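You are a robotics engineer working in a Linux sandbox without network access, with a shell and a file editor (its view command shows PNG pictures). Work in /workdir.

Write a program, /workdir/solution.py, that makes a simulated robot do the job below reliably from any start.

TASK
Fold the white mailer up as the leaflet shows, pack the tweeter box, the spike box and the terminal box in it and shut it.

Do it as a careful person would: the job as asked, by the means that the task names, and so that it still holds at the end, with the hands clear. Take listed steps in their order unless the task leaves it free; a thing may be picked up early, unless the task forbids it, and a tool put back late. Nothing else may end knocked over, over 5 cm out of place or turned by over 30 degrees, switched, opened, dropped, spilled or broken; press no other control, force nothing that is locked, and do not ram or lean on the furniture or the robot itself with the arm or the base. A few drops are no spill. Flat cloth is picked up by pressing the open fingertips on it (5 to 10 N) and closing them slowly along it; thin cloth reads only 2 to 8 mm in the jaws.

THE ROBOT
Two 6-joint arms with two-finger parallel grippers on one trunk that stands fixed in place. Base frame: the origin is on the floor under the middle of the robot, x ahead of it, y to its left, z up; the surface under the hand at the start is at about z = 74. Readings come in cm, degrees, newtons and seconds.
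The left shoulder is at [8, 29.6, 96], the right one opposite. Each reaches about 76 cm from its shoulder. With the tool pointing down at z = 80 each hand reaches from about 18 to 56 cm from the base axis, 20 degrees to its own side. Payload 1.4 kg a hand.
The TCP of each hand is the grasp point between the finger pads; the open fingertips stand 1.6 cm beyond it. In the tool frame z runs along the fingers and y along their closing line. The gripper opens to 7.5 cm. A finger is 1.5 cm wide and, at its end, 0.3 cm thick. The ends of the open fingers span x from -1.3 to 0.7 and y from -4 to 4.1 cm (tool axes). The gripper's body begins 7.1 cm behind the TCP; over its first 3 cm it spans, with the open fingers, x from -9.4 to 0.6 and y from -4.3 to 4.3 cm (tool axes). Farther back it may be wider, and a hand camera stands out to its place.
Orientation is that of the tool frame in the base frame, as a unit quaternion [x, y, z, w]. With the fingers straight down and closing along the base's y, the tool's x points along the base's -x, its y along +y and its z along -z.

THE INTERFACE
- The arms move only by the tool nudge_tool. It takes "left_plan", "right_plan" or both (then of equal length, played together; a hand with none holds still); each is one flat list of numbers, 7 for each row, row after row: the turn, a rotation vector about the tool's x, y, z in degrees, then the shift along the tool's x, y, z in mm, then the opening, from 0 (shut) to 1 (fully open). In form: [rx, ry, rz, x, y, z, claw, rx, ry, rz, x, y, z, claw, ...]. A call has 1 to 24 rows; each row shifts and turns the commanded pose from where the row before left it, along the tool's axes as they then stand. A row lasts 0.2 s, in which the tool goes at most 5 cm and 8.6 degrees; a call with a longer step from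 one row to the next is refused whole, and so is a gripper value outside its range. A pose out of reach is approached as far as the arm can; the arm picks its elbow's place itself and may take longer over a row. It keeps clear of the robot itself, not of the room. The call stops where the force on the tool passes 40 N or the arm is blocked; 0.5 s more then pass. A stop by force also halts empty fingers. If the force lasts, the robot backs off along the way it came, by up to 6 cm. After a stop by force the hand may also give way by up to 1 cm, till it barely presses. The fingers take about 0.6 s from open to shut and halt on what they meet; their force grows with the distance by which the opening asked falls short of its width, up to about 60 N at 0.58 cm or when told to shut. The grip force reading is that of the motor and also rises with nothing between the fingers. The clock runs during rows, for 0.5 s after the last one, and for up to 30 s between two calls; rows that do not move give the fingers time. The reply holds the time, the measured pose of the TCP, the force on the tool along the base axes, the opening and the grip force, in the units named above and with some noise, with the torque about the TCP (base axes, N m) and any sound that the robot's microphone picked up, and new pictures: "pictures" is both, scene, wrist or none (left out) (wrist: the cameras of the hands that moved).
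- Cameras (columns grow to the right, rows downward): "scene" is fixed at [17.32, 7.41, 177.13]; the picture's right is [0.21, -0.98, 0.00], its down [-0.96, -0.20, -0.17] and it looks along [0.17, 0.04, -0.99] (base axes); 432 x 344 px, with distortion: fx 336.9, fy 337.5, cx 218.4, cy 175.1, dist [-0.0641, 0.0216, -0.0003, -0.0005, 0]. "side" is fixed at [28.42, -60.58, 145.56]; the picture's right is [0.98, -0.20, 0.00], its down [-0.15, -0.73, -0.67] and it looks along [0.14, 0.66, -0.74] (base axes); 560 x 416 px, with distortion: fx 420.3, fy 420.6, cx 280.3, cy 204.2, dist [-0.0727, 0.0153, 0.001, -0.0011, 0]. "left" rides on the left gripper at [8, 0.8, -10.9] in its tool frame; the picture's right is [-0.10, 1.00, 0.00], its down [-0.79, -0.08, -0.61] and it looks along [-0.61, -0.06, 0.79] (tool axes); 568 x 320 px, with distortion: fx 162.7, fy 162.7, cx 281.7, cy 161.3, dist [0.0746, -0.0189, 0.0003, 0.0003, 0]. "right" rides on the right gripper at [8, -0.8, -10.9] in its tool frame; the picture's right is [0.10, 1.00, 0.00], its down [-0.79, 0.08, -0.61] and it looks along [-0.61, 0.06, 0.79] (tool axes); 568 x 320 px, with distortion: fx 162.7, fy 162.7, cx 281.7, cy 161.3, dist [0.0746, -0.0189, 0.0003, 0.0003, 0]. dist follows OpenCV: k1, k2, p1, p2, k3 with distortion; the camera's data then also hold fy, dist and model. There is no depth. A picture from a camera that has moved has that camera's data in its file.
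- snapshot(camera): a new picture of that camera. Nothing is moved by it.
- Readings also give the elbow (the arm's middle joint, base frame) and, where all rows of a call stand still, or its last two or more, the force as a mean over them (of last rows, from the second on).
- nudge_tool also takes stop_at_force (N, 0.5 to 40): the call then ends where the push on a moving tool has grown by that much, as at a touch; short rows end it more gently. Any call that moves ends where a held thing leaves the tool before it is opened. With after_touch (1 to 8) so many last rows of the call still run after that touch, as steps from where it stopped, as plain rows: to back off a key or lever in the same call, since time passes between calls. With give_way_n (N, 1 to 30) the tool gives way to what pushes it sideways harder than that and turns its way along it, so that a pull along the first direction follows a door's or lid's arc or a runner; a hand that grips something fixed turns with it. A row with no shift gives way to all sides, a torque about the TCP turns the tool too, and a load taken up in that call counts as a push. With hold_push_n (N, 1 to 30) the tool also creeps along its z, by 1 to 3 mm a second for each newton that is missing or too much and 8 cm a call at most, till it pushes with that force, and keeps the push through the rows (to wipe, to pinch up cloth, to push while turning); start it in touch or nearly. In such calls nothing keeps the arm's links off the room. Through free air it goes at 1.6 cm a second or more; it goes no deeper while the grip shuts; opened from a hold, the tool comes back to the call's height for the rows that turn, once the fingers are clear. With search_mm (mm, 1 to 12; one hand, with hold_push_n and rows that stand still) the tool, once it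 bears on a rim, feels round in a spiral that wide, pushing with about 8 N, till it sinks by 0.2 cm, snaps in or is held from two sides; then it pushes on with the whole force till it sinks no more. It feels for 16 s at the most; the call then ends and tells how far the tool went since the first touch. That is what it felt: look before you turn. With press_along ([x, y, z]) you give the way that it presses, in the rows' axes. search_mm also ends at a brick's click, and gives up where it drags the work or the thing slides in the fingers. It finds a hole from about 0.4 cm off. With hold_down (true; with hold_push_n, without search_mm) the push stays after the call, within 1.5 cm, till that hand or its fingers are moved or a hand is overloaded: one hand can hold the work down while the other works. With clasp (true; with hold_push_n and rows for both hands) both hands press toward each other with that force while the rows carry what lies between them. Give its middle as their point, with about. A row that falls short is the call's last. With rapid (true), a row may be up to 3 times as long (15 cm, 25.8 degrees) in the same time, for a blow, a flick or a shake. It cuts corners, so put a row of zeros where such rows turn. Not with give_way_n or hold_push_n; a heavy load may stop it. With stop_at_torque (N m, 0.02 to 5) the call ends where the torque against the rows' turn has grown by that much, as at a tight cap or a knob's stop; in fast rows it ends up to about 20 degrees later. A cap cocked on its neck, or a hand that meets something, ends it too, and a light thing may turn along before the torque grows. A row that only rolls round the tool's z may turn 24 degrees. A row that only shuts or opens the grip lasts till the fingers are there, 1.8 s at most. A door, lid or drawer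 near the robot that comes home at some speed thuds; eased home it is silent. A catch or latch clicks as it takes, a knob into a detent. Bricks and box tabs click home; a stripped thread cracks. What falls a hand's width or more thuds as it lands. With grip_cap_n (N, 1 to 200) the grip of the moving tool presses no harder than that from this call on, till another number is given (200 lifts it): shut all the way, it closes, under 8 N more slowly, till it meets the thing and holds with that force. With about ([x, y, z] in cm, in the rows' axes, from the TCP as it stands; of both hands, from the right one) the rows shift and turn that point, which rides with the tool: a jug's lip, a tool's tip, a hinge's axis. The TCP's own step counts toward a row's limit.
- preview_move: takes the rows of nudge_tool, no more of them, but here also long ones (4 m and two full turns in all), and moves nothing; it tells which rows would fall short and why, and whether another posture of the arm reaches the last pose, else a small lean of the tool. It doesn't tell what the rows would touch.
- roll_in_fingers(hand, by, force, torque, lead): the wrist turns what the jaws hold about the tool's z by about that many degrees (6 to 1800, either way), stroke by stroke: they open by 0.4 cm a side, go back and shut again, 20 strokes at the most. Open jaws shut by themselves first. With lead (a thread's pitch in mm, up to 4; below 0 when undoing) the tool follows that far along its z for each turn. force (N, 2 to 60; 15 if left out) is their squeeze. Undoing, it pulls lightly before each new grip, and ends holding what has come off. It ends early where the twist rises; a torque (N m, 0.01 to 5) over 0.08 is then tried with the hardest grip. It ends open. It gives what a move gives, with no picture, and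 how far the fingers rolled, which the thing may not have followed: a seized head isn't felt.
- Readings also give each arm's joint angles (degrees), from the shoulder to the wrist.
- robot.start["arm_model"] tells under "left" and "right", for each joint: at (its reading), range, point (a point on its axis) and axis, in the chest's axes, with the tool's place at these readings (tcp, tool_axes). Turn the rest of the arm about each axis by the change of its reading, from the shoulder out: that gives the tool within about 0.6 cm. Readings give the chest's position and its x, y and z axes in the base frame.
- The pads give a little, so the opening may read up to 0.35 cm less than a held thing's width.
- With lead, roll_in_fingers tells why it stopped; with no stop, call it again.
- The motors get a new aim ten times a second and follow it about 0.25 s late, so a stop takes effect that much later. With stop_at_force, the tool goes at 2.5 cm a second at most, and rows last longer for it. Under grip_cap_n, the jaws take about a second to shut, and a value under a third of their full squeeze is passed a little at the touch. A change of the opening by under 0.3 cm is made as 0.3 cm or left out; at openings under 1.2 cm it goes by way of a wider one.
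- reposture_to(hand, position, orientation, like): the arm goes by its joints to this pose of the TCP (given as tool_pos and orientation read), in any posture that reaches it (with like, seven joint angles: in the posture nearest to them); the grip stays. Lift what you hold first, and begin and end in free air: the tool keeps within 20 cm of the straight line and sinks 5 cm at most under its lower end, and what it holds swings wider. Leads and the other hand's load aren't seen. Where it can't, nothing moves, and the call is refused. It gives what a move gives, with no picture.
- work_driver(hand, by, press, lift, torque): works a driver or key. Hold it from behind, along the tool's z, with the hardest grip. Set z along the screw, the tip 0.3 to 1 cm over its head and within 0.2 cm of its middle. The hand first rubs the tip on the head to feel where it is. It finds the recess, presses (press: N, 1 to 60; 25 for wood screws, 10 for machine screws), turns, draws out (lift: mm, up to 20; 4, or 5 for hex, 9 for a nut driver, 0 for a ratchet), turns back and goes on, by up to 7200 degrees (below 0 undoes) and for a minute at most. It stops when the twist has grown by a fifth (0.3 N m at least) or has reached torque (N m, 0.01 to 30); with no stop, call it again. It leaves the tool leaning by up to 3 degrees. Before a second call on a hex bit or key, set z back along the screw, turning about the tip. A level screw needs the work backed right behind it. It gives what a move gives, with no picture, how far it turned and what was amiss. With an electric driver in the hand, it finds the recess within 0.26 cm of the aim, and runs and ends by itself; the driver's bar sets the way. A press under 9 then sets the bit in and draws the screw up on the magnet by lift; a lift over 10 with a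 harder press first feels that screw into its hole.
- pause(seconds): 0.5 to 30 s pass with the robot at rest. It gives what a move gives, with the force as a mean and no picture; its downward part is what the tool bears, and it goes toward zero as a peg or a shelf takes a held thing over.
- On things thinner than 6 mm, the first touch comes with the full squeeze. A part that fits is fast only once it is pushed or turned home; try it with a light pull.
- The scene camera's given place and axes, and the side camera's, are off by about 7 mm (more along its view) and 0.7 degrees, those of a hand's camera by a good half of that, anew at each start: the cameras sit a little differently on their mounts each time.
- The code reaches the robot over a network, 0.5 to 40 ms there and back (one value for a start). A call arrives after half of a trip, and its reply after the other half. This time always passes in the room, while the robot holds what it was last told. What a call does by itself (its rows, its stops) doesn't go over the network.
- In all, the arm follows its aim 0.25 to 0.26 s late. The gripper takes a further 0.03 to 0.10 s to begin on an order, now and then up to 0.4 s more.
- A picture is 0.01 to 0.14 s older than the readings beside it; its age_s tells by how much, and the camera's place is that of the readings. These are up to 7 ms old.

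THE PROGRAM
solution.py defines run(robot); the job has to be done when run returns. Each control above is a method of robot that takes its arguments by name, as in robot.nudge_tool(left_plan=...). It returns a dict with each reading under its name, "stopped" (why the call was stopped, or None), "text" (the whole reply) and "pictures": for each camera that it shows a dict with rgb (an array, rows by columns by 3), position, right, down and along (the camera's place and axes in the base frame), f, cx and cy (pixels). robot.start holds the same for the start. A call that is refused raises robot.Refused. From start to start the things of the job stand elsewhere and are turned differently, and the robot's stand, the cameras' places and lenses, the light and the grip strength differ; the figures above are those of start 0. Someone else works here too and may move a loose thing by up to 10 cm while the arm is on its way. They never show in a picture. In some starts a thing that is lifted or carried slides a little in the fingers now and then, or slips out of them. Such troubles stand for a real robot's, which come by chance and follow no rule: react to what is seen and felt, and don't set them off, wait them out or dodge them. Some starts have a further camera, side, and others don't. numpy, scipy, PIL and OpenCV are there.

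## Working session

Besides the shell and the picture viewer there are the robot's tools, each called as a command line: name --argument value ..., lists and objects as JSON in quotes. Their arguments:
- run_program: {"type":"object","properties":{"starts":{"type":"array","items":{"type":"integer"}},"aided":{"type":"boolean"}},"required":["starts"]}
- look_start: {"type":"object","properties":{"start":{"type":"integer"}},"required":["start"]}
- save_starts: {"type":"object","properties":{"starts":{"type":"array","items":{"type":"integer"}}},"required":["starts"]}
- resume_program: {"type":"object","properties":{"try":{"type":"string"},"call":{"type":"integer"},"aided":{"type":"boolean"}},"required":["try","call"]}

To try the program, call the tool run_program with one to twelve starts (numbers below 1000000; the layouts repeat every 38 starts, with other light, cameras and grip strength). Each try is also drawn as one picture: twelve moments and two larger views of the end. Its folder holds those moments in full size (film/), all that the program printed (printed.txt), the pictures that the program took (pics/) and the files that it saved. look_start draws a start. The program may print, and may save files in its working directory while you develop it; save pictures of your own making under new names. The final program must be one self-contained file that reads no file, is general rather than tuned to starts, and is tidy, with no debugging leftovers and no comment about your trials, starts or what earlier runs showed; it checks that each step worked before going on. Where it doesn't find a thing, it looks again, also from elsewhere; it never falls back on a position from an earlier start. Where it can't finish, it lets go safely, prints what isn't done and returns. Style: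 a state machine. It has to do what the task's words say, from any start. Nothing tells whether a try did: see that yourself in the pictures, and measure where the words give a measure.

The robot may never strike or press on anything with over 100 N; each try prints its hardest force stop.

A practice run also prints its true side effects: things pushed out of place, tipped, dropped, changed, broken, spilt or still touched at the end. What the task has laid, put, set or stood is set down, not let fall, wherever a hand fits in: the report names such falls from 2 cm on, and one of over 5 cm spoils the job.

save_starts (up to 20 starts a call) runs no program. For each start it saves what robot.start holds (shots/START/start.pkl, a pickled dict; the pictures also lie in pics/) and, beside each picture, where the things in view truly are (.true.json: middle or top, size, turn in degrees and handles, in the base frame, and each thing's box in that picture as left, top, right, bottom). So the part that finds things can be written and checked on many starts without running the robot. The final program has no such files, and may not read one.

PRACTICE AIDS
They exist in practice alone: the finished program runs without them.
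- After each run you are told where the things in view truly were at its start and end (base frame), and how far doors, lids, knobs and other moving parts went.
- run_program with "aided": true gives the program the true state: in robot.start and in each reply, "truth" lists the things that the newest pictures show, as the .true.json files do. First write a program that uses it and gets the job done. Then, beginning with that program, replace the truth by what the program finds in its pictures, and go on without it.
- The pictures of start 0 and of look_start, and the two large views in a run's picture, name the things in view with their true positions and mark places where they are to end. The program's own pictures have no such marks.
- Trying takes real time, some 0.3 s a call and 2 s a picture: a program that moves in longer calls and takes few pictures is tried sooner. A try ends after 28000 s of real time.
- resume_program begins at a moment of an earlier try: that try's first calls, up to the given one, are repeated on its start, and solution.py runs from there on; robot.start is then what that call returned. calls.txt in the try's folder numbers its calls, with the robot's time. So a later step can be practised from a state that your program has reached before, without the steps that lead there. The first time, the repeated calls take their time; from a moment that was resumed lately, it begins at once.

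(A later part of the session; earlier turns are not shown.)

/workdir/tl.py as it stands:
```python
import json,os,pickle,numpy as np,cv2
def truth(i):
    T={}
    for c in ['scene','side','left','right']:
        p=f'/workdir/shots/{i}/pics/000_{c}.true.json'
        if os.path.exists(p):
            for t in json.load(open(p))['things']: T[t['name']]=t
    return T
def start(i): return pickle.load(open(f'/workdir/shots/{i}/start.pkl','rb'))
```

```bash
cd /workdir; ls -R runs/003_start0 | head -50; head -c 5000 runs/003_start0/printed.txt | grep -v '^left\|^chest'; head -5 runs/003_start0/calls.txt; python3 -c "
import cv2,glob
f=sorted(glob.glob('runs/003_start0/pics/*right.png'))[-1]
a=cv2.imread(f); cv2.imwrite('tmp/a.png',cv2.resize(a[::-1,::-1],None,fx=2.5,fy=2.5,interpolation=cv2.INTER_CUBIC))"
```

```text
runs/003_start0:
calls.txt
film
film.png
pics
printed.txt
solution.py

runs/003_start0/film:
00_0s.png
01_6s.png
02_6s.png
03_11s.png
04_11s.png
05_16s.png
06_16s.png
07_22s.png
08_22s.png
09_27s.png
10_27s.png
11_27s.png

runs/003_start0/pics:
000_left.json
000_left.png
000_right.json
000_right.png
000_scene.json
000_scene.png
000_side.json
000_side.png
032_right.json
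032_right.png
032_scene.json
032_scene.png
/workdir/runs/003_start0 ['.link', 'solution.py', 'printed.txt', 'pics'] ['Refused', 'start']
start 0.0 None [32.65, -7.2, 95.23] [-0.003, 1.0, -0.002, 0.004] [0.5, 0.2, 0.0] [36.4, 25.1, 0.0, 80.1, 74.6, 90.4, 36.2]
still 1.0 None [32.66, -7.2, 95.23] [-0.003, 1.0, -0.002, 0.004] [0.1, -0.3, 0.4] [36.4, 25.1, 0.0, 80.1, 74.5, 90.4, 36.2]
still 1.9 None [32.66, -7.2, 95.23] [-0.003, 1.0, -0.002, 0.004] [0.1, 0.0, -1.0] [36.4, 25.1, 0.0, 80.1, 74.5, 90.4, 36.2]
still 2.8 None [32.66, -7.2, 95.23] [-0.003, 1.0, -0.002, 0.004] [0.6, -0.2, -0.1] [36.4, 25.1, 0.0, 80.1, 74.5, 90.4, 36.2]
time_s: 2.8
right_tool_pos: [32.66, -7.2, 95.23]
right_orientation: [-0.003, 1.0, -0.002, 0.004]
right_force: [0.6, -0.2, -0.1]
right_mean force: [-0.19, 0.16, 0.19]
right_torque: [0.0, -0.03, -0.02]
right_opening: 7.5
right_grasp_force: 0.0
right_joint angles: [36.4, 25.1, 0.0, 80.1, 74.5, 90.4, 36.2]
right_elbow: [16.59, -22.2, 119.9]
right joints allow a turn about the tool's z of: [80.0, -160.0]
y- 4.3 None [32.77, -17.19, 95.07] [0.0, 1.0, -0.004, 0.0] [2.4, 0.3, 1.5] [22.6, 14.6, 0.0, 94.7, 70.8, 90.5, 22.6]
y+ 5.8 None [32.7, -7.31, 95.36] [-0.004, 1.0, 0.0, 0.006] [-2.5, -2.2, -1.4] [36.3, 24.8, 0.0, 80.2, 74.5, 90.4, 35.8]
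y- 7.3 None [32.83, -17.12, 95.07] [0.0, 1.0, -0.004, 0.001] [1.7, 0.8, 1.0] [22.7, 14.7, 0.0, 94.6, 70.8, 90.5, 22.7]
y+ 8.8 None [32.65, -7.35, 95.32] [-0.004, 1.0, 0.0, 0.006] [-2.0, -2.2, -0.8] [36.3, 24.6, 0.0, 80.5, 74.3, 90.4, 35.9]
up 9.9 None [32.44, -7.29, 101.03] [-0.004, 1.0, 0.0, 0.005] [-1.2, -1.3, -1.6] [36.6, 25.7, 0.0, 65.9, 87.9, 90.4, 36.1]
down 11.1 None [32.69, -7.1, 94.61] [-0.004, 1.0, -0.004, 0.002] [1.2, 1.2, 1.2] [36.6, 25.7, 0.0, 80.6, 73.7, 90.4, 36.2]
up 12.2 None [32.48, -7.3, 100.51] [-0.003, 1.0, -0.001, 0.004] [-0.9, -0.7, -0.4] [36.5, 25.7, 0.0, 67.1, 86.9, 90.4, 36.1]
down 13.3 None [32.78, -7.13, 94.71] [-0.003, 1.0, -0.002, 0.004] [1.9, 2.1, 0.8] [36.4, 25.5, 0.0, 80.6, 73.6, 90.4, 36.2]
up2mm 14.0 None [32.68, -7.17, 94.69] [-0.003, 1.0, -0.003, 0.003] [0.2, 0.6, -0.4] [36.5, 25.6, 0.0, 80.6, 73.8, 90.4, 36.2]
up2mm 14.7 None [32.6, -7.27, 94.8] [-0.003, 1.0, -0.004, 0.001] [-0.6, -0.8, -1.0] [36.4, 25.4, 0.0, 80.6, 74.1, 90.4, 36.2]
up2mm 15.4 None [32.51, -7.32, 94.87] [-0.003, 1.0, -0.005, -0.001] [-0.8, -1.0, -1.1] [36.5, 25.4, 0.0, 80.6, 74.5, 90.4, 36.2]
up2mm 16.1 None [32.62, -7.28, 95.14] [-0.003, 1.0, -0.004, 0.001] [0.6, 0.0, -1.3] [36.4, 25.4, 0.0, 79.9, 74.9, 90.4, 36.1]
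up2mm 16.8 None [32.51, -7.31, 95.33] [-0.003, 1.0, -0.005, -0.001] [0.2, -0.6, 0.0] [36.5, 25.4, 0.0, 79.6, 75.5, 90.4, 36.2]
up2mm 17.5 None [32.49, -7.34, 95.47] [-0.003, 1.0, -0.005, -0.002] [-0.7, -0.6, -1.1] [36.5, 25.3, 0.0, 79.3, 75.8, 90.4, 36.2]
dn2mm 18.2 None [32.58, -7.27, 95.51] [-0.003, 1.0, -0.003, 0.001] [0.2, -0.1, 0.0] [36.5, 25.3, 0.0, 79.2, 75.6, 90.4, 36.2]
dn2mm 19.0 None [32.65, -7.24, 95.47] [-0.003, 1.0, -0.003, 0.002] [1.4, 0.2, 0.9] [36.4, 25.3, 0.0, 79.2, 75.4, 90.4, 36.1]
dn2mm 19.7 None [32.66, -7.22, 95.3] [-0.003, 1.0, -0.003, 0.002] [1.5, 1.1, 1.0] [36.4, 25.3, 0.0, 79.6, 75.0, 90.4, 36.2]
dn2mm 20.4 None [32.69, -7.19, 95.18] [-0.003, 1.0, -0.002, 0.002] [1.1, 0.5, 0.2] [36.5, 25.3, 0.0, 79.9, 74.6, 90.4, 36.2]
dn2mm 21.1 None [32.72, -7.22, 94.95] [-0.003, 1.0, -0.002, 0.004] [0.7, 0.9, 0.4] [36.4, 25.3, 0.0, 80.5, 74.1, 90.4, 36.2]
dn2mm 21.8 None [32.72, -7.17, 94.79] [-0.003, 1.0, -0.001, 0.005] [0.4, 1.0, 0.1] [36.4, 25.3, 0.0, 80.8, 73.6, 90.4, 36.2]
turn+shift 22.6 None [28.85, -7.23, 94.43] [-0.005, 0.998, -0.004, -0.064] [2.4, 2.0, 1.0] [38.0, 24.4, 0.0, 84.6, 77.0, 85.9, 37.2]
turnback 23.4 None [28.71, -7.16, 94.66] [-0.001, 1.0, 0.001, 0.001] [2.6, 1.6, -0.1] [40.1, 18.3, 0.0, 90.9, 70.7, 90.0, 40.0]
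shiftback 24.1 None [32.33, -6.98, 94.98] [0.001, 1.0, 0.005, 0.006] [-2.5, -0.3, 0.1] [36.8, 24.2, 0.0, 81.9, 73.0, 90.0, 36.9]
{'stopped': None, 'text': 'right hand would fall short: row 1 (row 1: joint 4 at its end (1 is at the shoulder); short by 30.5 cm and 0.0 degrees; no clear posture reaches the last pose from here)', 'right hand would fall short': 'row 1 (row 1: joint 4 at its end (1 is at the shoulder); short by 30.5 cm and 0.0 degrees; no clear posture reaches the last pose from here)', 'pictures': {}}
leaf 27.1 None [52.07, -3.08, 90.4] [-0.004, 0.922, 0.007, 0.388] [-2.4, -1.1, 0.9] [35.6, 34.1, 0.0, 85.9, 19.7, 113.9, 26.3]
time_s: 27.1
le
1 1.0 s nudge_tool
2 1.9 s nudge_tool
3 2.8 s nudge_tool
4 4.3 s nudge_tool
5 5.8 s nudge_tool
```

View /workdir/tmp/a.png

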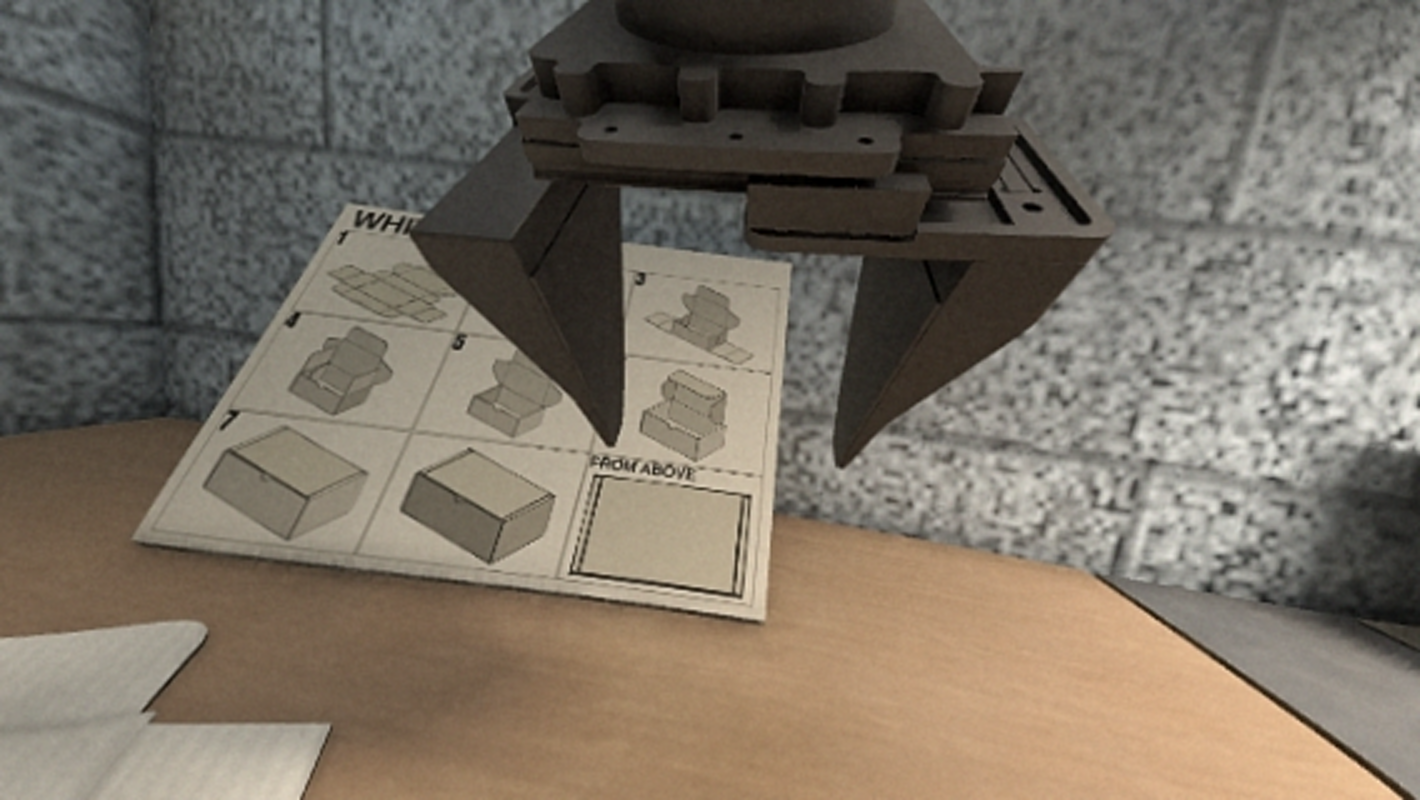

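View /workdir/runs/003_start0/film.png

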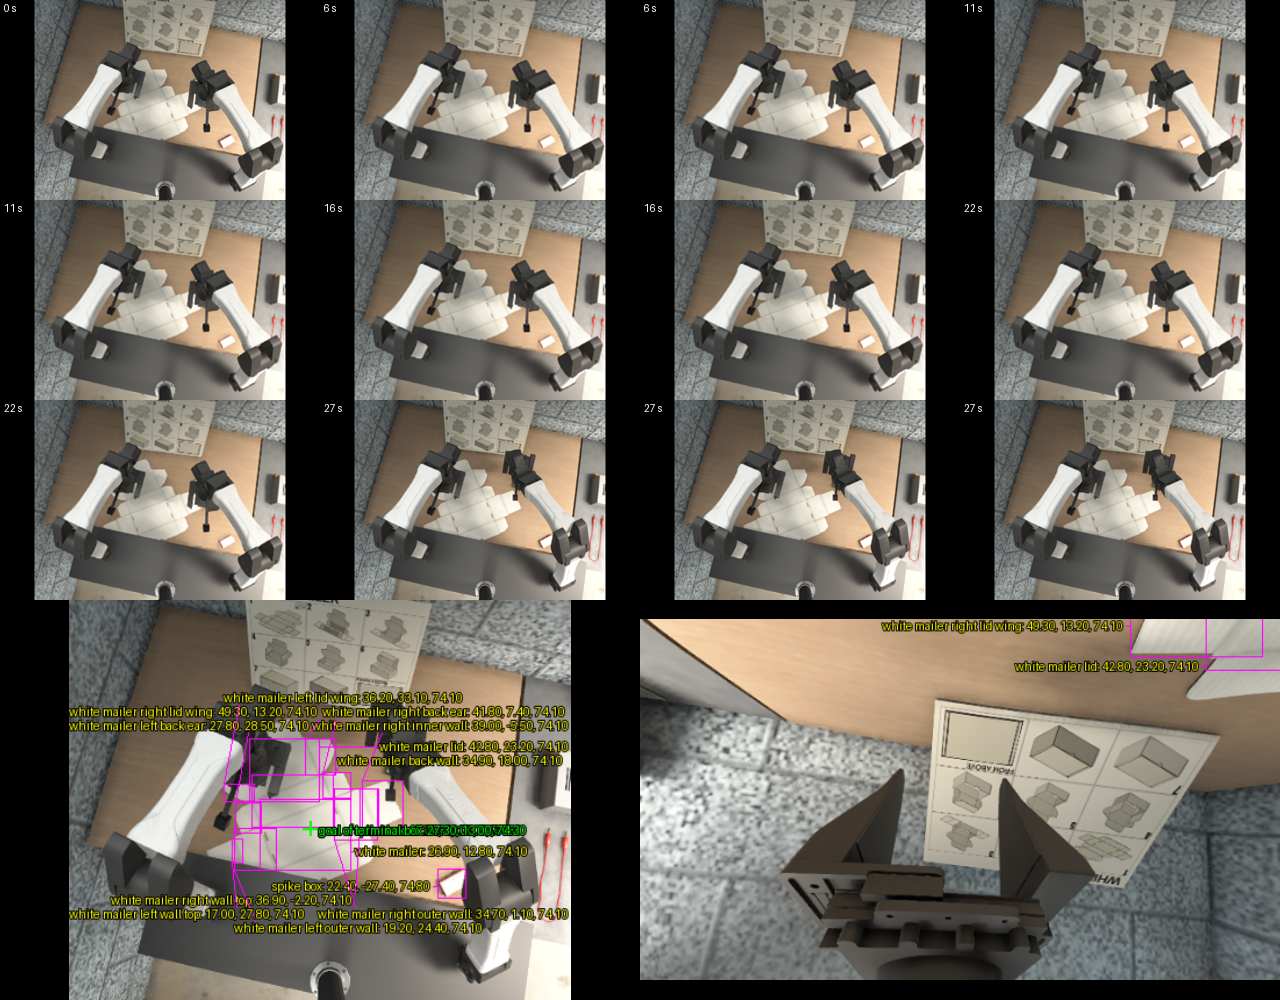

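```bash
cd /workdir; cat >> tl.py <<'E'
from scipy.spatial.transform import Rotation as Rot
LOC={'front wall':(0,-5.9),'back wall':(0,5.9),'lid':(0,13.22),'tuck flap':(0,24.66)}
CEN={'front wall':(0,-9.52),'back wall':(0,9.57),'lid':(0,18.96),'tuck flap':(0,27.99)}
for s,n in((-1,'left'),(1,'right')):
    LOC.update({n+' front ear':(s*9.99,-9.63),n+' back ear':(s*9.99,9.63),n+' outer wall':(s*10.33,0),n+' wall top':(s*17.63,0),n+' inner wall':(s*18.31,0),n+' lid wing':(s*9.22,18.78)})
    CEN.update({n+' front ear':(s*12.64,-9.42),n+' back ear':(s*12.64,9.42),n+' outer wall':(s*14.0,0),n+' wall top':(s*17.985,0),n+' inner wall':(s*21.91,0),n+' lid wing':(s*11.94,18.93)})
def flatpose(T):
    A=[(0,0)];B=[T['white mailer']['centre'][:2]]
    for n in LOC:
        t=T.get('white mailer '+n)
        if t: A+=[LOC[n],CEN[n]];B+=[t['pivot'][:2],t['centre'][:2]]
    A=np.array(A);B=np.array(B);a=A-A.mean(0);b=B-B.mean(0)
    th=np.arctan2((a[:,0]*b[:,1]-a[:,1]*b[:,0]).sum(),(a*b).sum())
    R=np.array([[np.cos(th),-np.sin(th)],[np.sin(th),np.cos(th)]])
    return np.r_[B.mean(0)-R@A.mean(0),th]
def proj(p,P):
    R=np.array([p['right'],p['down'],p['along']]); X=(P-np.array(p['position']))@R.T
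    x=X[...,0]/X[...,2]; y=X[...,1]/X[...,2]; k1,k2,p1,p2,k3=p['dist']; r2=x*x+y*y; f=1+k1*r2+k2*r2*r2+k3*r2**3
    return np.stack([p['f']*(x*f+2*p1*x*y+p2*(r2+2*x*x))+p['cx'],p['fy']*(y*f+p1*(r2+2*y*y)+2*p2*x*y)+p['cy']],-1)
E
cat > tmp/avg.py <<'E'
import sys; sys.path.insert(0,'/workdir')
from tl import *
S=10
u,v=np.meshgrid(np.arange(-28,28,1/S)+.5/S,np.arange(34,-16,-1/S)-.5/S)
ims=[]
for i in range(38):
    s=start(i); x,y,a=flatpose(truth(i))
    for cam in ('scene','side'):
        P=np.stack([x+u*np.cos(a)-v*np.sin(a),y+u*np.sin(a)+v*np.cos(a),u*0+74.3],-1)
        p=s['pictures'][cam]; q=proj(p,P).astype(np.float32)
        im=cv2.remap(p['rgb'],q[...,0],q[...,1],cv2.INTER_CUBIC).astype(np.float32)
        w=np.median(im[290:390,200:360].reshape(-1,3),0)
        if w.min()<120: continue
        ims.append(im/w)
ims=np.array(ims); print(len(ims))
ref=np.median(ims,0)
for it in range(3):
    out=[]
    for im in ims:
        W=np.eye(2,3,dtype=np.float32)
        m=(np.abs(cv2.GaussianBlur(im[...,2]-ref[...,2],(0,0),12))<0.13).astype(np.uint8)
        try:
            c,W=cv2.findTransformECC(cv2.GaussianBlur(ref[...,2],(0,0),2),cv2.GaussianBlur(im[...,2],(0,0),2),W,cv2.MOTION_AFFINE,(3,40,1e-5),m,1)
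        except Exception: continue
        if abs(np.linalg.det(W[:,:2])-1)>.05: continue
        o=cv2.warpAffine(im,W,im.shape[1::-1],flags=cv2.INTER_LINEAR|cv2.WARP_INVERSE_MAP)
        out+= [o,o[:,::-1]]
    ref=np.median(out,0).astype(np.float32); print(len(out))
np.save('/workdir/tmp/ref.npy',ref)
im=cv2.resize(np.clip(ref[:,280:,::-1]*220,0,255).astype(np.uint8),None,fx=2.4,fy=2.4,interpolation=cv2.INTER_CUBIC)
cv2.imwrite('/workdir/tmp/a.png',im)
b=ref[...,2]; lo=np.median(b[:20]); 
big=cv2.resize(b,None,fx=4,fy=4,interpolation=cv2.INTER_CUBIC)
c=max(cv2.findContours((big>(lo+1)/2).astype(np.uint8),cv2.RETR_EXTERNAL,cv2.CHAIN_APPROX_NONE)[0],key=len)
c=cv2.approxPolyDP(c,3,True)[:,0]
print([(round(-28+(x+.5)/40,2),round(34-(y+.5)/40,2)) for x,y in c.tolist() if x>1080])
for name,prof,ax in (('x@y0',b[335:345].mean(0),u[0]),('x@y3',b[305:312].mean(0),u[0]),('x@19',b[140:160].mean(0),u[0]),('y@x5',b[:,320:340].mean(1),v[:,0]),('y@x9.6',b[:,375:378].mean(1),v[:,0])):
    print(name,[(round(float(ax[k]),2),round(float(prof[k]),2)) for k in range(5,len(prof)-5) if prof[k]==prof[k-5:k+6].min() and prof[k]<min(prof[k-5],prof[k+5])-.02])
E
python3 tmp/avg.py
```

```text
76
132
128
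132
[(-0.74, -12.31), (-0.19, -12.04), (0.29, -12.06), (0.74, -12.31), (1.29, -12.96), (1.91, -13.04), (9.61, -12.99), (10.26, -12.79), (12.64, -12.64), (13.61, -12.24), (15.14, -11.29), (15.24, -6.74), (14.96, -6.24), (15.01, -6.04), (17.21, -5.91), (17.71, -5.51), (24.34, -5.24), (24.91, -5.11), (25.24, -3.91), (25.11, 1.76), (25.31, 2.64), (25.26, 4.06), (25.04, 5.24), (24.31, 5.41), (17.76, 5.66), (17.36, 6.04), (17.04, 6.11), (15.06, 6.19), (14.99, 6.29), (15.31, 6.94), (15.31, 11.16), (15.16, 11.51), (12.79, 12.81), (10.14, 13.01), (9.34, 13.49), (10.91, 13.96), (12.21, 14.69), (13.51, 15.86), (15.14, 17.94), (15.41, 18.51), (15.41, 21.54), (15.24, 21.81), (9.39, 23.94), (9.21, 24.09), (9.06, 24.59), (8.61, 24.96), (8.64, 29.04), (8.44, 29.99), (7.94, 30.74), (7.34, 31.14), (6.34, 31.34)]
x@y0 [(-10.05, 0.96), (10.05, 0.96)]
x@y3 [(-9.55, 0.66), (9.55, 0.66)]
x@19 [(-9.05, 0.93), (9.05, 0.93)]
y@x5 [(24.65, 0.91), (13.25, 0.89), (5.95, 0.91), (-5.75, 0.92)]
y@x9.6 [(13.45, 0.71), (6.05, 0.89), (-5.95, 0.9)]
```

View /workdir/tmp/a.png

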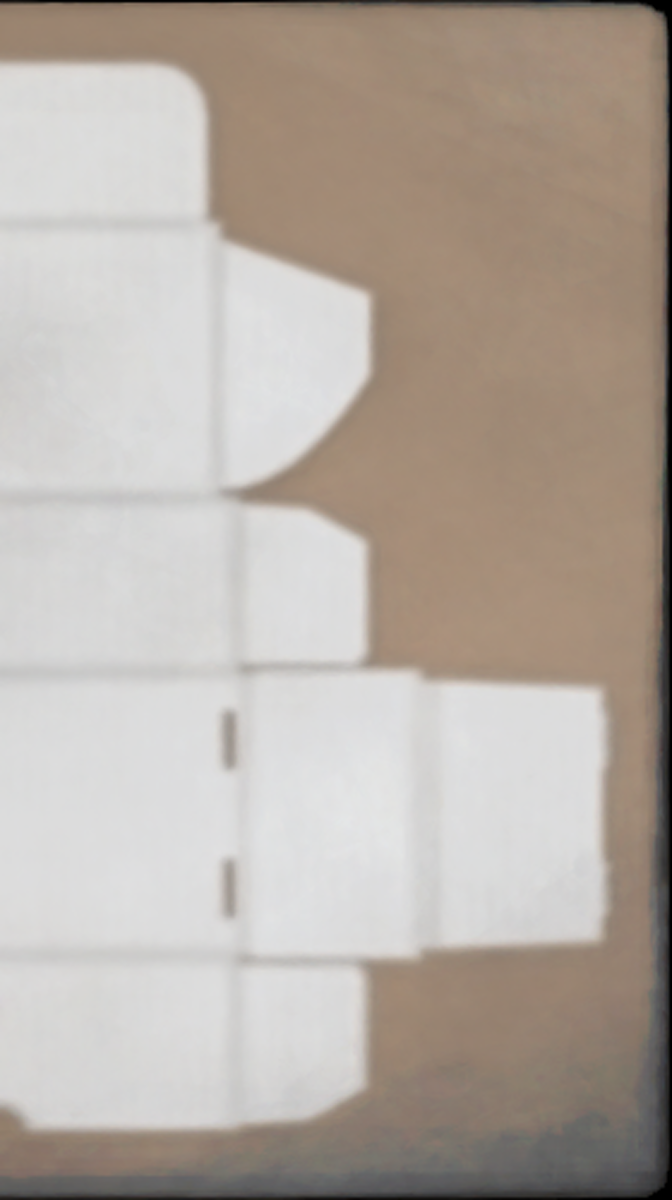

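```bash
cd /workdir; mkdir -p src exp; cat > src/kin.py <<'E'
import math
import numpy as np
import cv2
from scipy.spatial.transform import Rotation as Rot

X, Y, Z = np.eye(3)
HANDS = ("left", "right")


def unit(v):
    v = np.asarray(v, float)
    return v / np.linalg.norm(v)


def turn(axis, degrees):
    """Rotation matrix about an axis."""
    return cv2.Rodrigues(unit(axis) * math.radians(degrees))[0]


def rotvec(R):
    return Rot.from_matrix(R).as_rotvec()


def frame(R=None, p=None):
    T = np.eye(4)
    if R is not None:
        T[:3, :3] = R
    if p is not None:
        T[:3, 3] = p
    return T


def inverse(T):
    return frame(T[:3, :3].T, -T[:3, :3].T @ T[:3, 3])


def apply(T, points):
    return np.asarray(points, float) @ T[:3, :3].T + T[:3, 3]


def hinge(point, axis, degrees):
    R = turn(axis, degrees)
    return frame(R, np.asarray(point, float) - R @ np.asarray(point, float))


def twist(x, about=(0, 0, 0)):
    """Small rigid motion: rotation vector x[:3] (radians) about a point, then shift x[3:]."""
    R = cv2.Rodrigues(np.array(x[:3], float))[0]
    return frame(R, np.asarray(about, float) - R @ np.asarray(about, float) + x[3:6])


def blend(A, B, s):
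    R = A[:3, :3] @ cv2.Rodrigues(rotvec(A[:3, :3].T @ B[:3, :3]) * s)[0]
    return frame(R, A[:3, 3] + s * (B[:3, 3] - A[:3, 3]))


def gap(A, B):
    """Distance (cm) and angle (degrees) between two poses."""
    cos = (np.trace(A[:3, :3].T @ B[:3, :3]) - 1) / 2
    return np.linalg.norm(A[:3, 3] - B[:3, 3]), math.degrees(math.acos(max(-1.0, min(1.0, cos))))


def wrap(degrees):
    return (degrees + 180.0) % 360.0 - 180.0


class Kinematics:
    """Forward and inverse kinematics of one arm, from the model that the robot gives."""
    USED = [0, 1, 3, 4, 5, 6]

    def __init__(self, model, chest):
        self.at = np.array(model["at"], float)[self.USED]
        self.range = np.array(model["range"], float)[self.USED]
        self.points = apply(chest, np.array(model["point"])[self.USED])
        self.axes = np.array([unit(a) for a in np.array(model["axis"])[self.USED] @ chest[:3, :3].T])
        tool = Rot.from_matrix(np.array(model["tool_axes"]).T).as_matrix()
        self.tool = chest @ frame(tool, model["tcp"])
        p, a = self.points, self.axes
        wrist = p[5] + a[5] * ((p[4] - p[5]) @ a[5])
        self.wrist_in_tool = apply(inverse(self.tool), wrist)
        out = np.cross(a[1], Z)
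        self.heading = math.degrees(math.atan2(out[1], out[0]))
        self.shoulder_out = (p[1] - p[0]) @ out
        self.lengths, self.slopes = [], []
        for v in (p[2] - p[1], p[3] - p[2], wrist - p[3]):
            self.lengths.append(math.hypot(v @ out, v[2]))
            self.slopes.append(math.degrees(math.atan2(v[2], v @ out)))
        self.swing_sign = 1.0 if a[4] @ out > 0 else -1.0

    def links(self, q):
        """The motion of each link away from the model's own posture."""
        T, out = np.eye(4), []
        for point, axis, change in zip(self.points, self.axes, q - self.at):
            T = T @ hinge(point, axis, change)
            out.append(T)
        return out

    def forward(self, q):
        return self.links(q)[-1] @ self.tool

    def solve(self, T):
        """Joint angles for a tool pose and their least margin to a limit (degrees; below 0 out of reach)."""
        wrist = apply(T, self.wrist_in_tool)
        d = wrist - self.points[0]
        heading = math.atan2(d[1], d[0])
        out = np.array([math.cos(heading), math.sin(heading), 0.0])
        side = np.array([-out[1], out[0], 0.0])
        z = T[:3, 2]
        slope = math.atan2(z[2], z @ out)
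        if slope > math.pi / 2:
            slope -= 2 * math.pi
        a, b, c = self.lengths
        r = d @ out - self.shoulder_out - c * math.cos(slope)
        h = wrist[2] - self.points[1][2] - c * math.sin(slope)
        reach = math.hypot(r, h)
        short = max(reach - (a + b), 0.0)
        reach = min(max(reach, 3.0), a + b)
        base = math.atan2(h, r)
        upper = base + math.acos(min(1.0, (a * a + reach * reach - b * b) / (2 * a * reach)))
        fore = base - math.acos(min(1.0, (b * b + reach * reach - a * a) / (2 * b * reach)))
        d1, d2, d3 = (s0 - math.degrees(s) for s0, s in zip(self.slopes, (upper, fore, slope)))
        q = self.at.copy()
        q[0] += wrap(math.degrees(heading) - self.heading) * self.axes[0][2]
        q[1:4] += d1, d2 - d1, d3 - d2
        q[4] = 90.0 + self.swing_sign * math.degrees(math.asin(max(-1.0, min(1.0, z @ side))))
        swing_axis = np.cross(out * math.cos(slope) + Z * math.sin(slope), side)
        q[5] = math.degrees(math.atan2(-swing_axis @ T[:3, 1], -swing_axis @ T[:3, 0])) * self.swing_sign
        margin = min((q - self.range[:, 0]).min(), (self.range[:, 1] - q).min())
        return q, margin - 5 * short
E
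python3 - <<'E'
import sys; sys.path[:0]=['/workdir','/workdir/src']
from tl import *; from kin import *
s=start(0)
np.set_printoptions(precision=2,suppress=True)
for h in HANDS:
    k=Kinematics(s['arm_model'][h],frame(None,s['chest position']))
    print(k.lengths,k.slopes,k.wrist_in_tool,k.shoulder_out)
    for t in range(5):
        q=k.at+np.random.uniform(-1,1,6)*[40,30,30,30,60,90]*(t>0)
        print(q,k.solve(k.forward(q)))
print(k.forward(np.array([35.6, 34.1, 85.9, 19.7, 113.9, 26.3])))
E
```

```text
[26.401487355309712, 25.224887989513473, 7.396788851333503] [82.91689111645935, -1.8856013308030946, -89.76763784777036] [ -4.4   -0.01 -16.63] 2.002416148104463
[11.66  7.09 98.55 74.13 90.47 11.79] (array([11.66,  7.09, 98.55, 74.12, 90.47, 11.79]), np.float64(13.87951967941406))
[ 39.12   7.28  77.63  89.46  93.76 -33.85] (array([ 39.12,   7.28,  77.63,  89.45,  93.76, -33.84]), np.float64(-1.4527022541010268))
[ 22.67 -22.87 120.08  79.27  38.24  40.5 ] (array([ 22.67, -22.87, 120.08,  79.27,  38.24,  40.5 ]), np.float64(8.731323800503915))
[-19.8  -19.72  98.77  77.29  59.04   3.32] (array([-19.79, -19.72,  98.77,  77.28,  59.04,   3.33]), np.float64(10.720168066720447))
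[ 29.18  23.76 116.22  63.38  63.14 -61.87] (array([ 29.18,  23.76, 116.22,  63.37,  63.14, -61.87]), np.float64(24.628441309312947))
[26.40247518586095, 25.220540717703834, 7.398448757382941] [64.90379744754783, -1.4313767680527756, -89.70737358016623] [ -4.4   -0.   -16.63] 2.002048693172309
[36.44 25.11 80.08 74.55 90.38 36.18] (array([36.44, 25.12, 80.07, 74.58, 90.38, 36.18]), np.float64(13.419279786759859))
[ 2.67 20.79 56.44 58.01 50.03 58.25] (array([ 2.67, 20.8 , 56.42, 58.05, 50.03, 58.24]), np.float64(29.954841699863053))
[ 40.65  32.75 100.72  94.95 102.29  -6.23] (array([ 40.65,  32.76, 100.71,  94.98, 102.29,  -6.24]), np.float64(-6.977148150506068))
[ 41.07  26.86  58.84  57.09 120.02  13.44] (array([ 41.07,  26.86,  58.82,  57.13, 120.02,  13.44]), np.float64(30.868929126890635))
[ 43.08  27.9   73.97  49.08 139.93  52.7 ] (array([ 43.08,  27.91,  73.95,  49.12, 139.94,  52.7 ]), np.float64(38.064438224555715))
[[-0.7  -0.01  0.72 52.07]
 [-0.    1.    0.01 -3.08]
 [-0.72  0.01 -0.7  90.43]
 [ 0.    0.    0.    1.  ]]
```

```bash
cd /workdir; cat > exp/base.py <<'E'
import pickle, os, sys, json
np.set_printoptions(precision=2, suppress=True, linewidth=160)

def tool(p, z, x):
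    z = unit(z); x = unit(np.asarray(x, float) - z * (z @ np.asarray(x, float)))
    return frame(np.column_stack([x, np.cross(z, x), z]), p)

class Bot:
    def __init__(s, robot):
        s.robot = robot; s.r = dict(robot.start); s.log = []
        model = robot.start.get('arm_model') or pickle.load(open('/workdir/shots/0/start.pkl', 'rb'))['arm_model']
        s.kin = {h: Kinematics(model[h], frame(None, [0, 0, 96])) for h in HANDS}
        s.cmd = {h: s.pose(h) for h in HANDS}
        s.g = {h: min(1, s.r[h + '_opening'] / 7.5) for h in HANDS}
        s.n = 0
    def pose(s, h): return frame(Rot.from_quat(s.r[h + '_orientation']).as_matrix(), s.r[h + '_tool_pos'])
    def q(s, h): return np.array(s.r[h + '_joint angles'])[Kinematics.USED]
    def take(s, r):
        s.r.update(r); s.n += 1
        return r
    def path(s, h, way, step=3.0, deg=7.0):
        out = []; T = s.cmd[h]; g = s.g[h]
        for w in way:
            T1, g1, n = (list(w) + [None] * 3)[:3] if isinstance(w, tuple) else (w, None, None)
            T1 = T if T1 is None else T1; g1 = g if g1 is None else g1
            d, a = gap(T, T1); n = max(n or 1, math.ceil(d / step), math.ceil(a / deg))
            out += [(blend(T, T1, k / n), g + (g1 - g) * k / n) for k in range(1, n + 1)]
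            T, g = T1, g1
        return out
    def go(s, left=None, right=None, step=3.0, deg=7.0, pics=None, **o):
        P = {h: s.path(h, w if isinstance(w, list) else [w], step, deg) for h, w in zip(HANDS, (left, right)) if w is not None}
        n = max(len(p) for p in P.values())
        for h in P:
            P[h] += [P[h][-1]] * (n - len(P[h]))
            m = min((s.kin[h].solve(T)[1], k) for k, (T, g) in enumerate(P[h]))
            if m[0] < 0: print('  !! margin', h, m, s.kin[h].solve(P[h][m[1]][0])[0])
        for i in range(0, n, 24):
            a = {}
            for h in P:
                T = s.cmd[h]; rows = []
                for T1, g in P[h][i:i + 24]:
                    D = inverse(T) @ T1; rows += list(np.degrees(rotvec(D[:3, :3]))) + list(10 * D[:3, 3]) + [min(1, max(0, g))]; T = T1
                a[h + '_plan'] = [float(v) for v in rows]; s.cmd[h] = T; s.g[h] = g
            if pics and i + 24 >= n: a['pictures'] = pics
            r = s.take(s.robot.nudge_tool(**a, **o))
            if r['stopped'] or 'hold_push_n' in o or 'give_way_n' in o:
                if r['stopped']: print('  stopped:', r['stopped'])
                for h in P: s.cmd[h] = s.pose(h)
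                if r['stopped']: break
        for l in r['text'].split('\n'):
            if 'sound' in l or 'heard' in l: print('  >>', l)
        return r
    def snap(s, cam):
        r = s.take(s.robot.snapshot(camera=cam)); return r
    def keep(s, tag, r):
        s.log.append((tag, dict(s.r), r.get('pictures'), {h: s.cmd[h].copy() for h in HANDS}))
        pickle.dump(s.log, open('log.pkl', 'wb'))
E
cat > mk.sh <<'E'
#!/bin/bash
cd /workdir; cat "$@" > solution.py; python3 -m py_compile solution.py
E
chmod +x mk.sh
cat > exp/e1.py <<'E'
def run(robot):
    b = Bot(robot)
    rng = np.random.default_rng(1)
    park = {'left': tool([25, 48, 98], -Z, -X), 'right': tool([25, -48, 98], -Z, -X)}
    b.go(left=park['left'], right=park['right'], step=4)
    b.keep('scene', b.snap('scene')); b.keep('side', b.snap('side'))
    for h, sg in (('left', 1), ('right', -1)):
        n = 0
        while n < 14:
            p = np.array([rng.uniform(26, 48), sg * rng.uniform(-12, 24), rng.uniform(80, 92)])
            R = turn(Z, rng.uniform(-110, 110)) @ turn(Y, rng.uniform(-30, 40)) @ turn(X, rng.uniform(-25, 25))
            T = frame(R, [0, 0, 0]) @ tool([0, 0, 0], -Z, -X); T[:3, 3] = p
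            cam = apply(T, [8, 0, -10.9]); al = T[:3, :3] @ np.array([-.61, 0, .79])
            hit = cam + al * (74 - cam[2]) / min(al[2], -.1)
            if np.linalg.norm(hit[:2] - [42, 2]) > 18 or cam[0] < 20: continue
            if min(b.kin[h].solve(t)[1] for t, g in b.path(h, [T])) < 3: continue
            if min(apply(t, [[-9.4, 4, -7], [-9.4, -4, -7], [0, 4, 2], [0, -4, 2], [9, 0, -10]])[:, 2].min() for t, g in b.path(h, [T])) < 77: continue
            r = b.go(**{h: [(T, n % 2), (T, n % 2, 2)]}, pics='wrist'); b.keep(h, r); n += 1
            print(h, b.q(h), gap(T, b.pose(h)))
        T = tool([36, sg * 15, 92], -Z, -X)
        b.go(**{h: [T, park[h]]})
    b.go(left=(tool([40, 10, 85], -Z, -X), 0), right=(tool([40, -8, 88], [0, .5, -1], -Y), 1))
    b.keep('g1', b.snap('right')); b.keep('g1', b.snap('side'))
    b.go(left=(tool([40, 10, 85], -Z, Y), 0))
    b.keep('g2', b.snap('right'))
E
./mk.sh src/kin.py exp/base.py exp/e1.py
```

```text
(no output)
```

run_program --starts '[28]'

```text
start 28: the program ran to its end; ended at 107 s after 41 calls; force stops 0; side effects: none; picture: runs/004_start28/film.png
truly, at the start (base frame, cm): white mailer middle [35.5, 1.8, 74.1], turned -90.0 degrees; tweeter box middle [50.2, 34.7, 74.9], turned 11.0 degrees; white mailer inside top [35.9, 1.8, 74.3], turned -90.0 degrees; spike box middle [58.6, -23.6, 74.8], turned 80.0 degrees; terminal box middle [41.7, -29.9, 74.8], turned 43.0 degrees; white mailer left outer wall middle [35.4, 15.8, 74.1], turned to -0.0 degrees (shut 90.0, open 0.0); white mailer left front ear middle [26.0, 14.4, 74.1], turned to -0.0 degrees (shut 90.0, open 0.0); white mailer left wall top middle [35.4, 19.8, 74.1], turned to 0.0 degrees (shut 90.0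, open 0.0); red lead middle [36.4, -63.0, 74.3]; white mailer front wall middle [25.9, 1.8, 74.1], turned to -0.0 degrees (shut 90.0, open 0.0); white mailer left back ear middle [44.8, 14.5, 74.1], turned to 0.0 degrees (shut 90.0, open 0.0); white mailer left inner wall middle [35.4, 23.7, 74.1], turned to 0.0 degrees (shut 90.0, open 0.0); white mailer back wall middle [45.0, 1.8, 74.1], turned to -0.0 degrees (shut 90.0, open 0.0); red plug middle [48.8, -60.6, 74.7], turned -90.0 degrees; red plug middle [48.8, -65.4, 74.7], turned -90.0 degrees; white mailer right front ear middle [26.1, -10.9, 74.1], turned to -0.0 degrees (shut 90.0, open 0.0)
truly, at the end (base frame, cm): white mailer middle [35.5, 1.8, 74.1], turned -90.0 degrees; tweeter box middle [50.2, 34.7, 74.9], turned 11.0 degrees; white mailer inside top [35.9, 1.8, 74.3], turned -90.0 degrees; spike box middle [58.6, -23.6, 74.8], turned 80.0 degrees; terminal box middle [41.7, -29.9, 74.8], turned 43.0 degrees; white mailer left back ear middle [44.8, 14.5, 74.1], turned to 0.0 degrees (shut 90.0, open 0.0); white mailer left outer wall middle [35.4, 15.8, 74.1], turned to -0.0 degrees (shut 90.0, open 0.0); white mailer left wall top middle [35.4, 19.8, 74.1], turned to 0.0 degrees (shut 90.0, open 0.0); white mailer back wall middle [45.0, 1.8, 74.1], turned to -0.0 degrees (shut 90.0, open 0.0); white mailer right outer wall middle [35.5, -12.2, 74.1], turned to -0.0 degrees (shut 90.0, open 0.0); white mailer right back ear middle [44.9, -10.8, 74.1], turned to 0.0 degrees (shut 90.0, open 0.0); white mailer right wall top middle [35.5, -16.2, 74.1], turned to 0.0 degrees (shut 90.0, open 0.0); white mailer left inner wall middle [35.4, 23.7, 74.1], turned to 0.0 degrees (shut 90.0, open 0.0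); white mailer left lid wing middle [54.4, 13.8, 74.1], turned to 0.0 degrees (shut 90.0, open 0.0); white mailer left front ear middle [26.0, 14.4, 74.1], turned to -0.0 degrees (shut 90.0, open 0.0); white mailer right inner wall middle [35.5, -20.1, 74.1], turned to 0.0 degrees (shut 90.0, open 0.0)
truly, parts that move: white mailer left outer wall turns from 90 (shut) to 0 (open) degrees: -0 at the start, -0 to -0 on the way, -0 at the end; white mailer left front ear turns from 90 (shut) to 0 (open) degrees: -0 at the start, -0 to -0 on the way, -0 at the end; white mailer left wall top turns from 90 (shut) to 0 (open) degrees: 0 at the start, 0 to 0 on the way, 0 at the end; white mailer front wall turns from 90 (shut) to 0 (open) degrees: -0 at the start, -0 to -0 on the way, -0 at the end; white mailer left back ear turns from 90 (shut) to 0 (open) degrees: 0 at the start, 0 to 0 on the way, 0 at the end; white mailer left inner wall turns from 90 (shut) to 0 (open) degrees: 0 at the start, 0 to 0 on the way, 0 at the end; white mailer back wall turns from 90 (shut) to 0 (open) degrees: -0 at the start, -0 to -0 on the way, -0 at the end; white mailer right front ear turns from 90 (shut) to 0 (open) degrees: -0 at the start, -0 to -0 on the way, -0 at the end
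), 0.7835607477570891)
left [ 64.1  24.8 110.6  48.1 113.2 -33.6] (np.float64(0.32659057760766097), 0.8461119400886901)
left [44.3 40.7 85.2 41.  63.  98.8] (np.float64(0.8888494633542174), 0.7844032336783179)
left [ 23.5  16.7 123.   41.8  73.7  73.3] (np.float64(0.19519125144792926), 0.355731980000557)
left [ 18.3  31.2  86.2  64.8  83.8 -11.2] (np.float64(0.1230460369228246), 0.47993262569146095)
left [57.8 39.3 84.3 49.5 95.8 16.8] (np.float64(0.1665568983034262), 0.42069050871316466)
left [ 27.7  33.5 104.8  20.6  80.1  24.2] (np.float64(0.6288799727656703), 0.6679313870997349)
left [ 39.1  44.   82.6  75.5  83.  113.1] (np.float64(0.3432758798585659), 0.7234046549361174)
left [ 37.   33.9  91.2  51.5 111.8  -5.5] (np.float64(0.44909268478701314), 0.9289747434170346)
left [ 25.9  27.3 113.5  35.7  89.9  13.7] (np.float64(0.3691325591474706), 0.7262220298166036)
left [ 42.4  11.1 134.8  16.2  99.8  86.9] (np.float64(0.27616365747206023), 0.715880955940205)
left [ -0.5  27.7 110.9  22.2  52.2  89.2] (np.float64(0.10831774820984023), 0.8249719445657762)
left [44.5 28.1 97.1 33.3 73.5 83.6] (np.float64(0.44287846743491943), 0.6832097428966384)
right [ 58.2  19.  114.2  28.9 107.7 -27.1] (np.float64(0.399570086055002), 0.5301718966863201)
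right [ 61.7  26.9 105.9  38.5 109.  -21.9] (np.float64(0.37771958274559975), 0.5066848258728128)
right [ 15.6   9.8 131.3   9.4  87.2 -35.8] (np.float64(0.39875376772083365), 0.5810076472302814)
right [ 34.6  24.2 101.2  51.9  87.6  34.7] (np.float64(0.3511446222001807), 0.6970064299893135)
right [48.1 41.9 74.6 64.3 86.4 43.2] (np.float64(0.48050744549233554), 0.4148364717060951)
right [ 43.2  15.2 125.   36.7 100.6 -48.3] (np.float64(0.42750629439323856), 0.556210422874257)
right [ 51.7  42.3  81.3  70.2 108.8  25.7] (np.float64(0.37443024529650926), 0.555899600315261)
right [ 42.8  27.3 100.6  47.1  82.4  13.9] (np.float64(0.25732729428105516), 0.5387057803931186)
right [ 39.6  20.8 112.5  37.4  92.1 -67.6] (np.float64(0.24561488023298836), 0.5706102074626703)
right [15.7 46.9 90.6 35.7 48.9 72.6] (np.float64(0.5293466674136337), 0.7820847355533256)
right [ 40.8  43.3  64.8  71.3  97.2 102.7] (np.float64(0.562504851184804), 0.6195765435510021)
right [37.1 43.4 74.3 54.7 88.4 -8.4] (np.float64(0.33883522968953855), 0.7168425496980501)
right [50.7 52.  70.9 75.6 98.3 38.1] (np.float64(0.4919692950822799), 0.873380338170541)
right [ 47.1  54.9  66.4  71.  120.5 -45.1] (np.float64(0.5394484292335172), 0.6633949473789578)
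```

```bash
cd /workdir; ls runs; ls runs/*28/ runs/*28/pics | tail -20
```

```text
003_start0
004_start28
037_right.json
037_right.png
038_right.json
038_right.png
042_right.json
042_right.png
043_right.json
043_right.png
044_right.json
044_right.png
046_right.json
046_right.png
047_right.json
047_right.png
053_right.json
053_right.png
054_side.json
054_side.png
057_right.json
057_right.png
```

```bash
cd /workdir; python3 -c "
import cv2,numpy as np
d='runs/004_start28/pics/'
a=cv2.imread(d+'053_right.png')[::-1,::-1]; b=cv2.imread(d+'057_right.png')[::-1,::-1]; c=cv2.imread(d+'054_side.png')
g=lambda x:(255*(x/255.)**.6).astype(np.uint8)
r=lambda x,f:cv2.resize(g(x),None,fx=f,fy=f,interpolation=cv2.INTER_CUBIC)
cv2.imwrite('tmp/a.png',np.vstack([np.hstack([r(a[60:,150:430],2.5),r(b[60:,150:430],2.5)]),r(c[60:300,80:430],4)]))"
```

```text
(no output)
```

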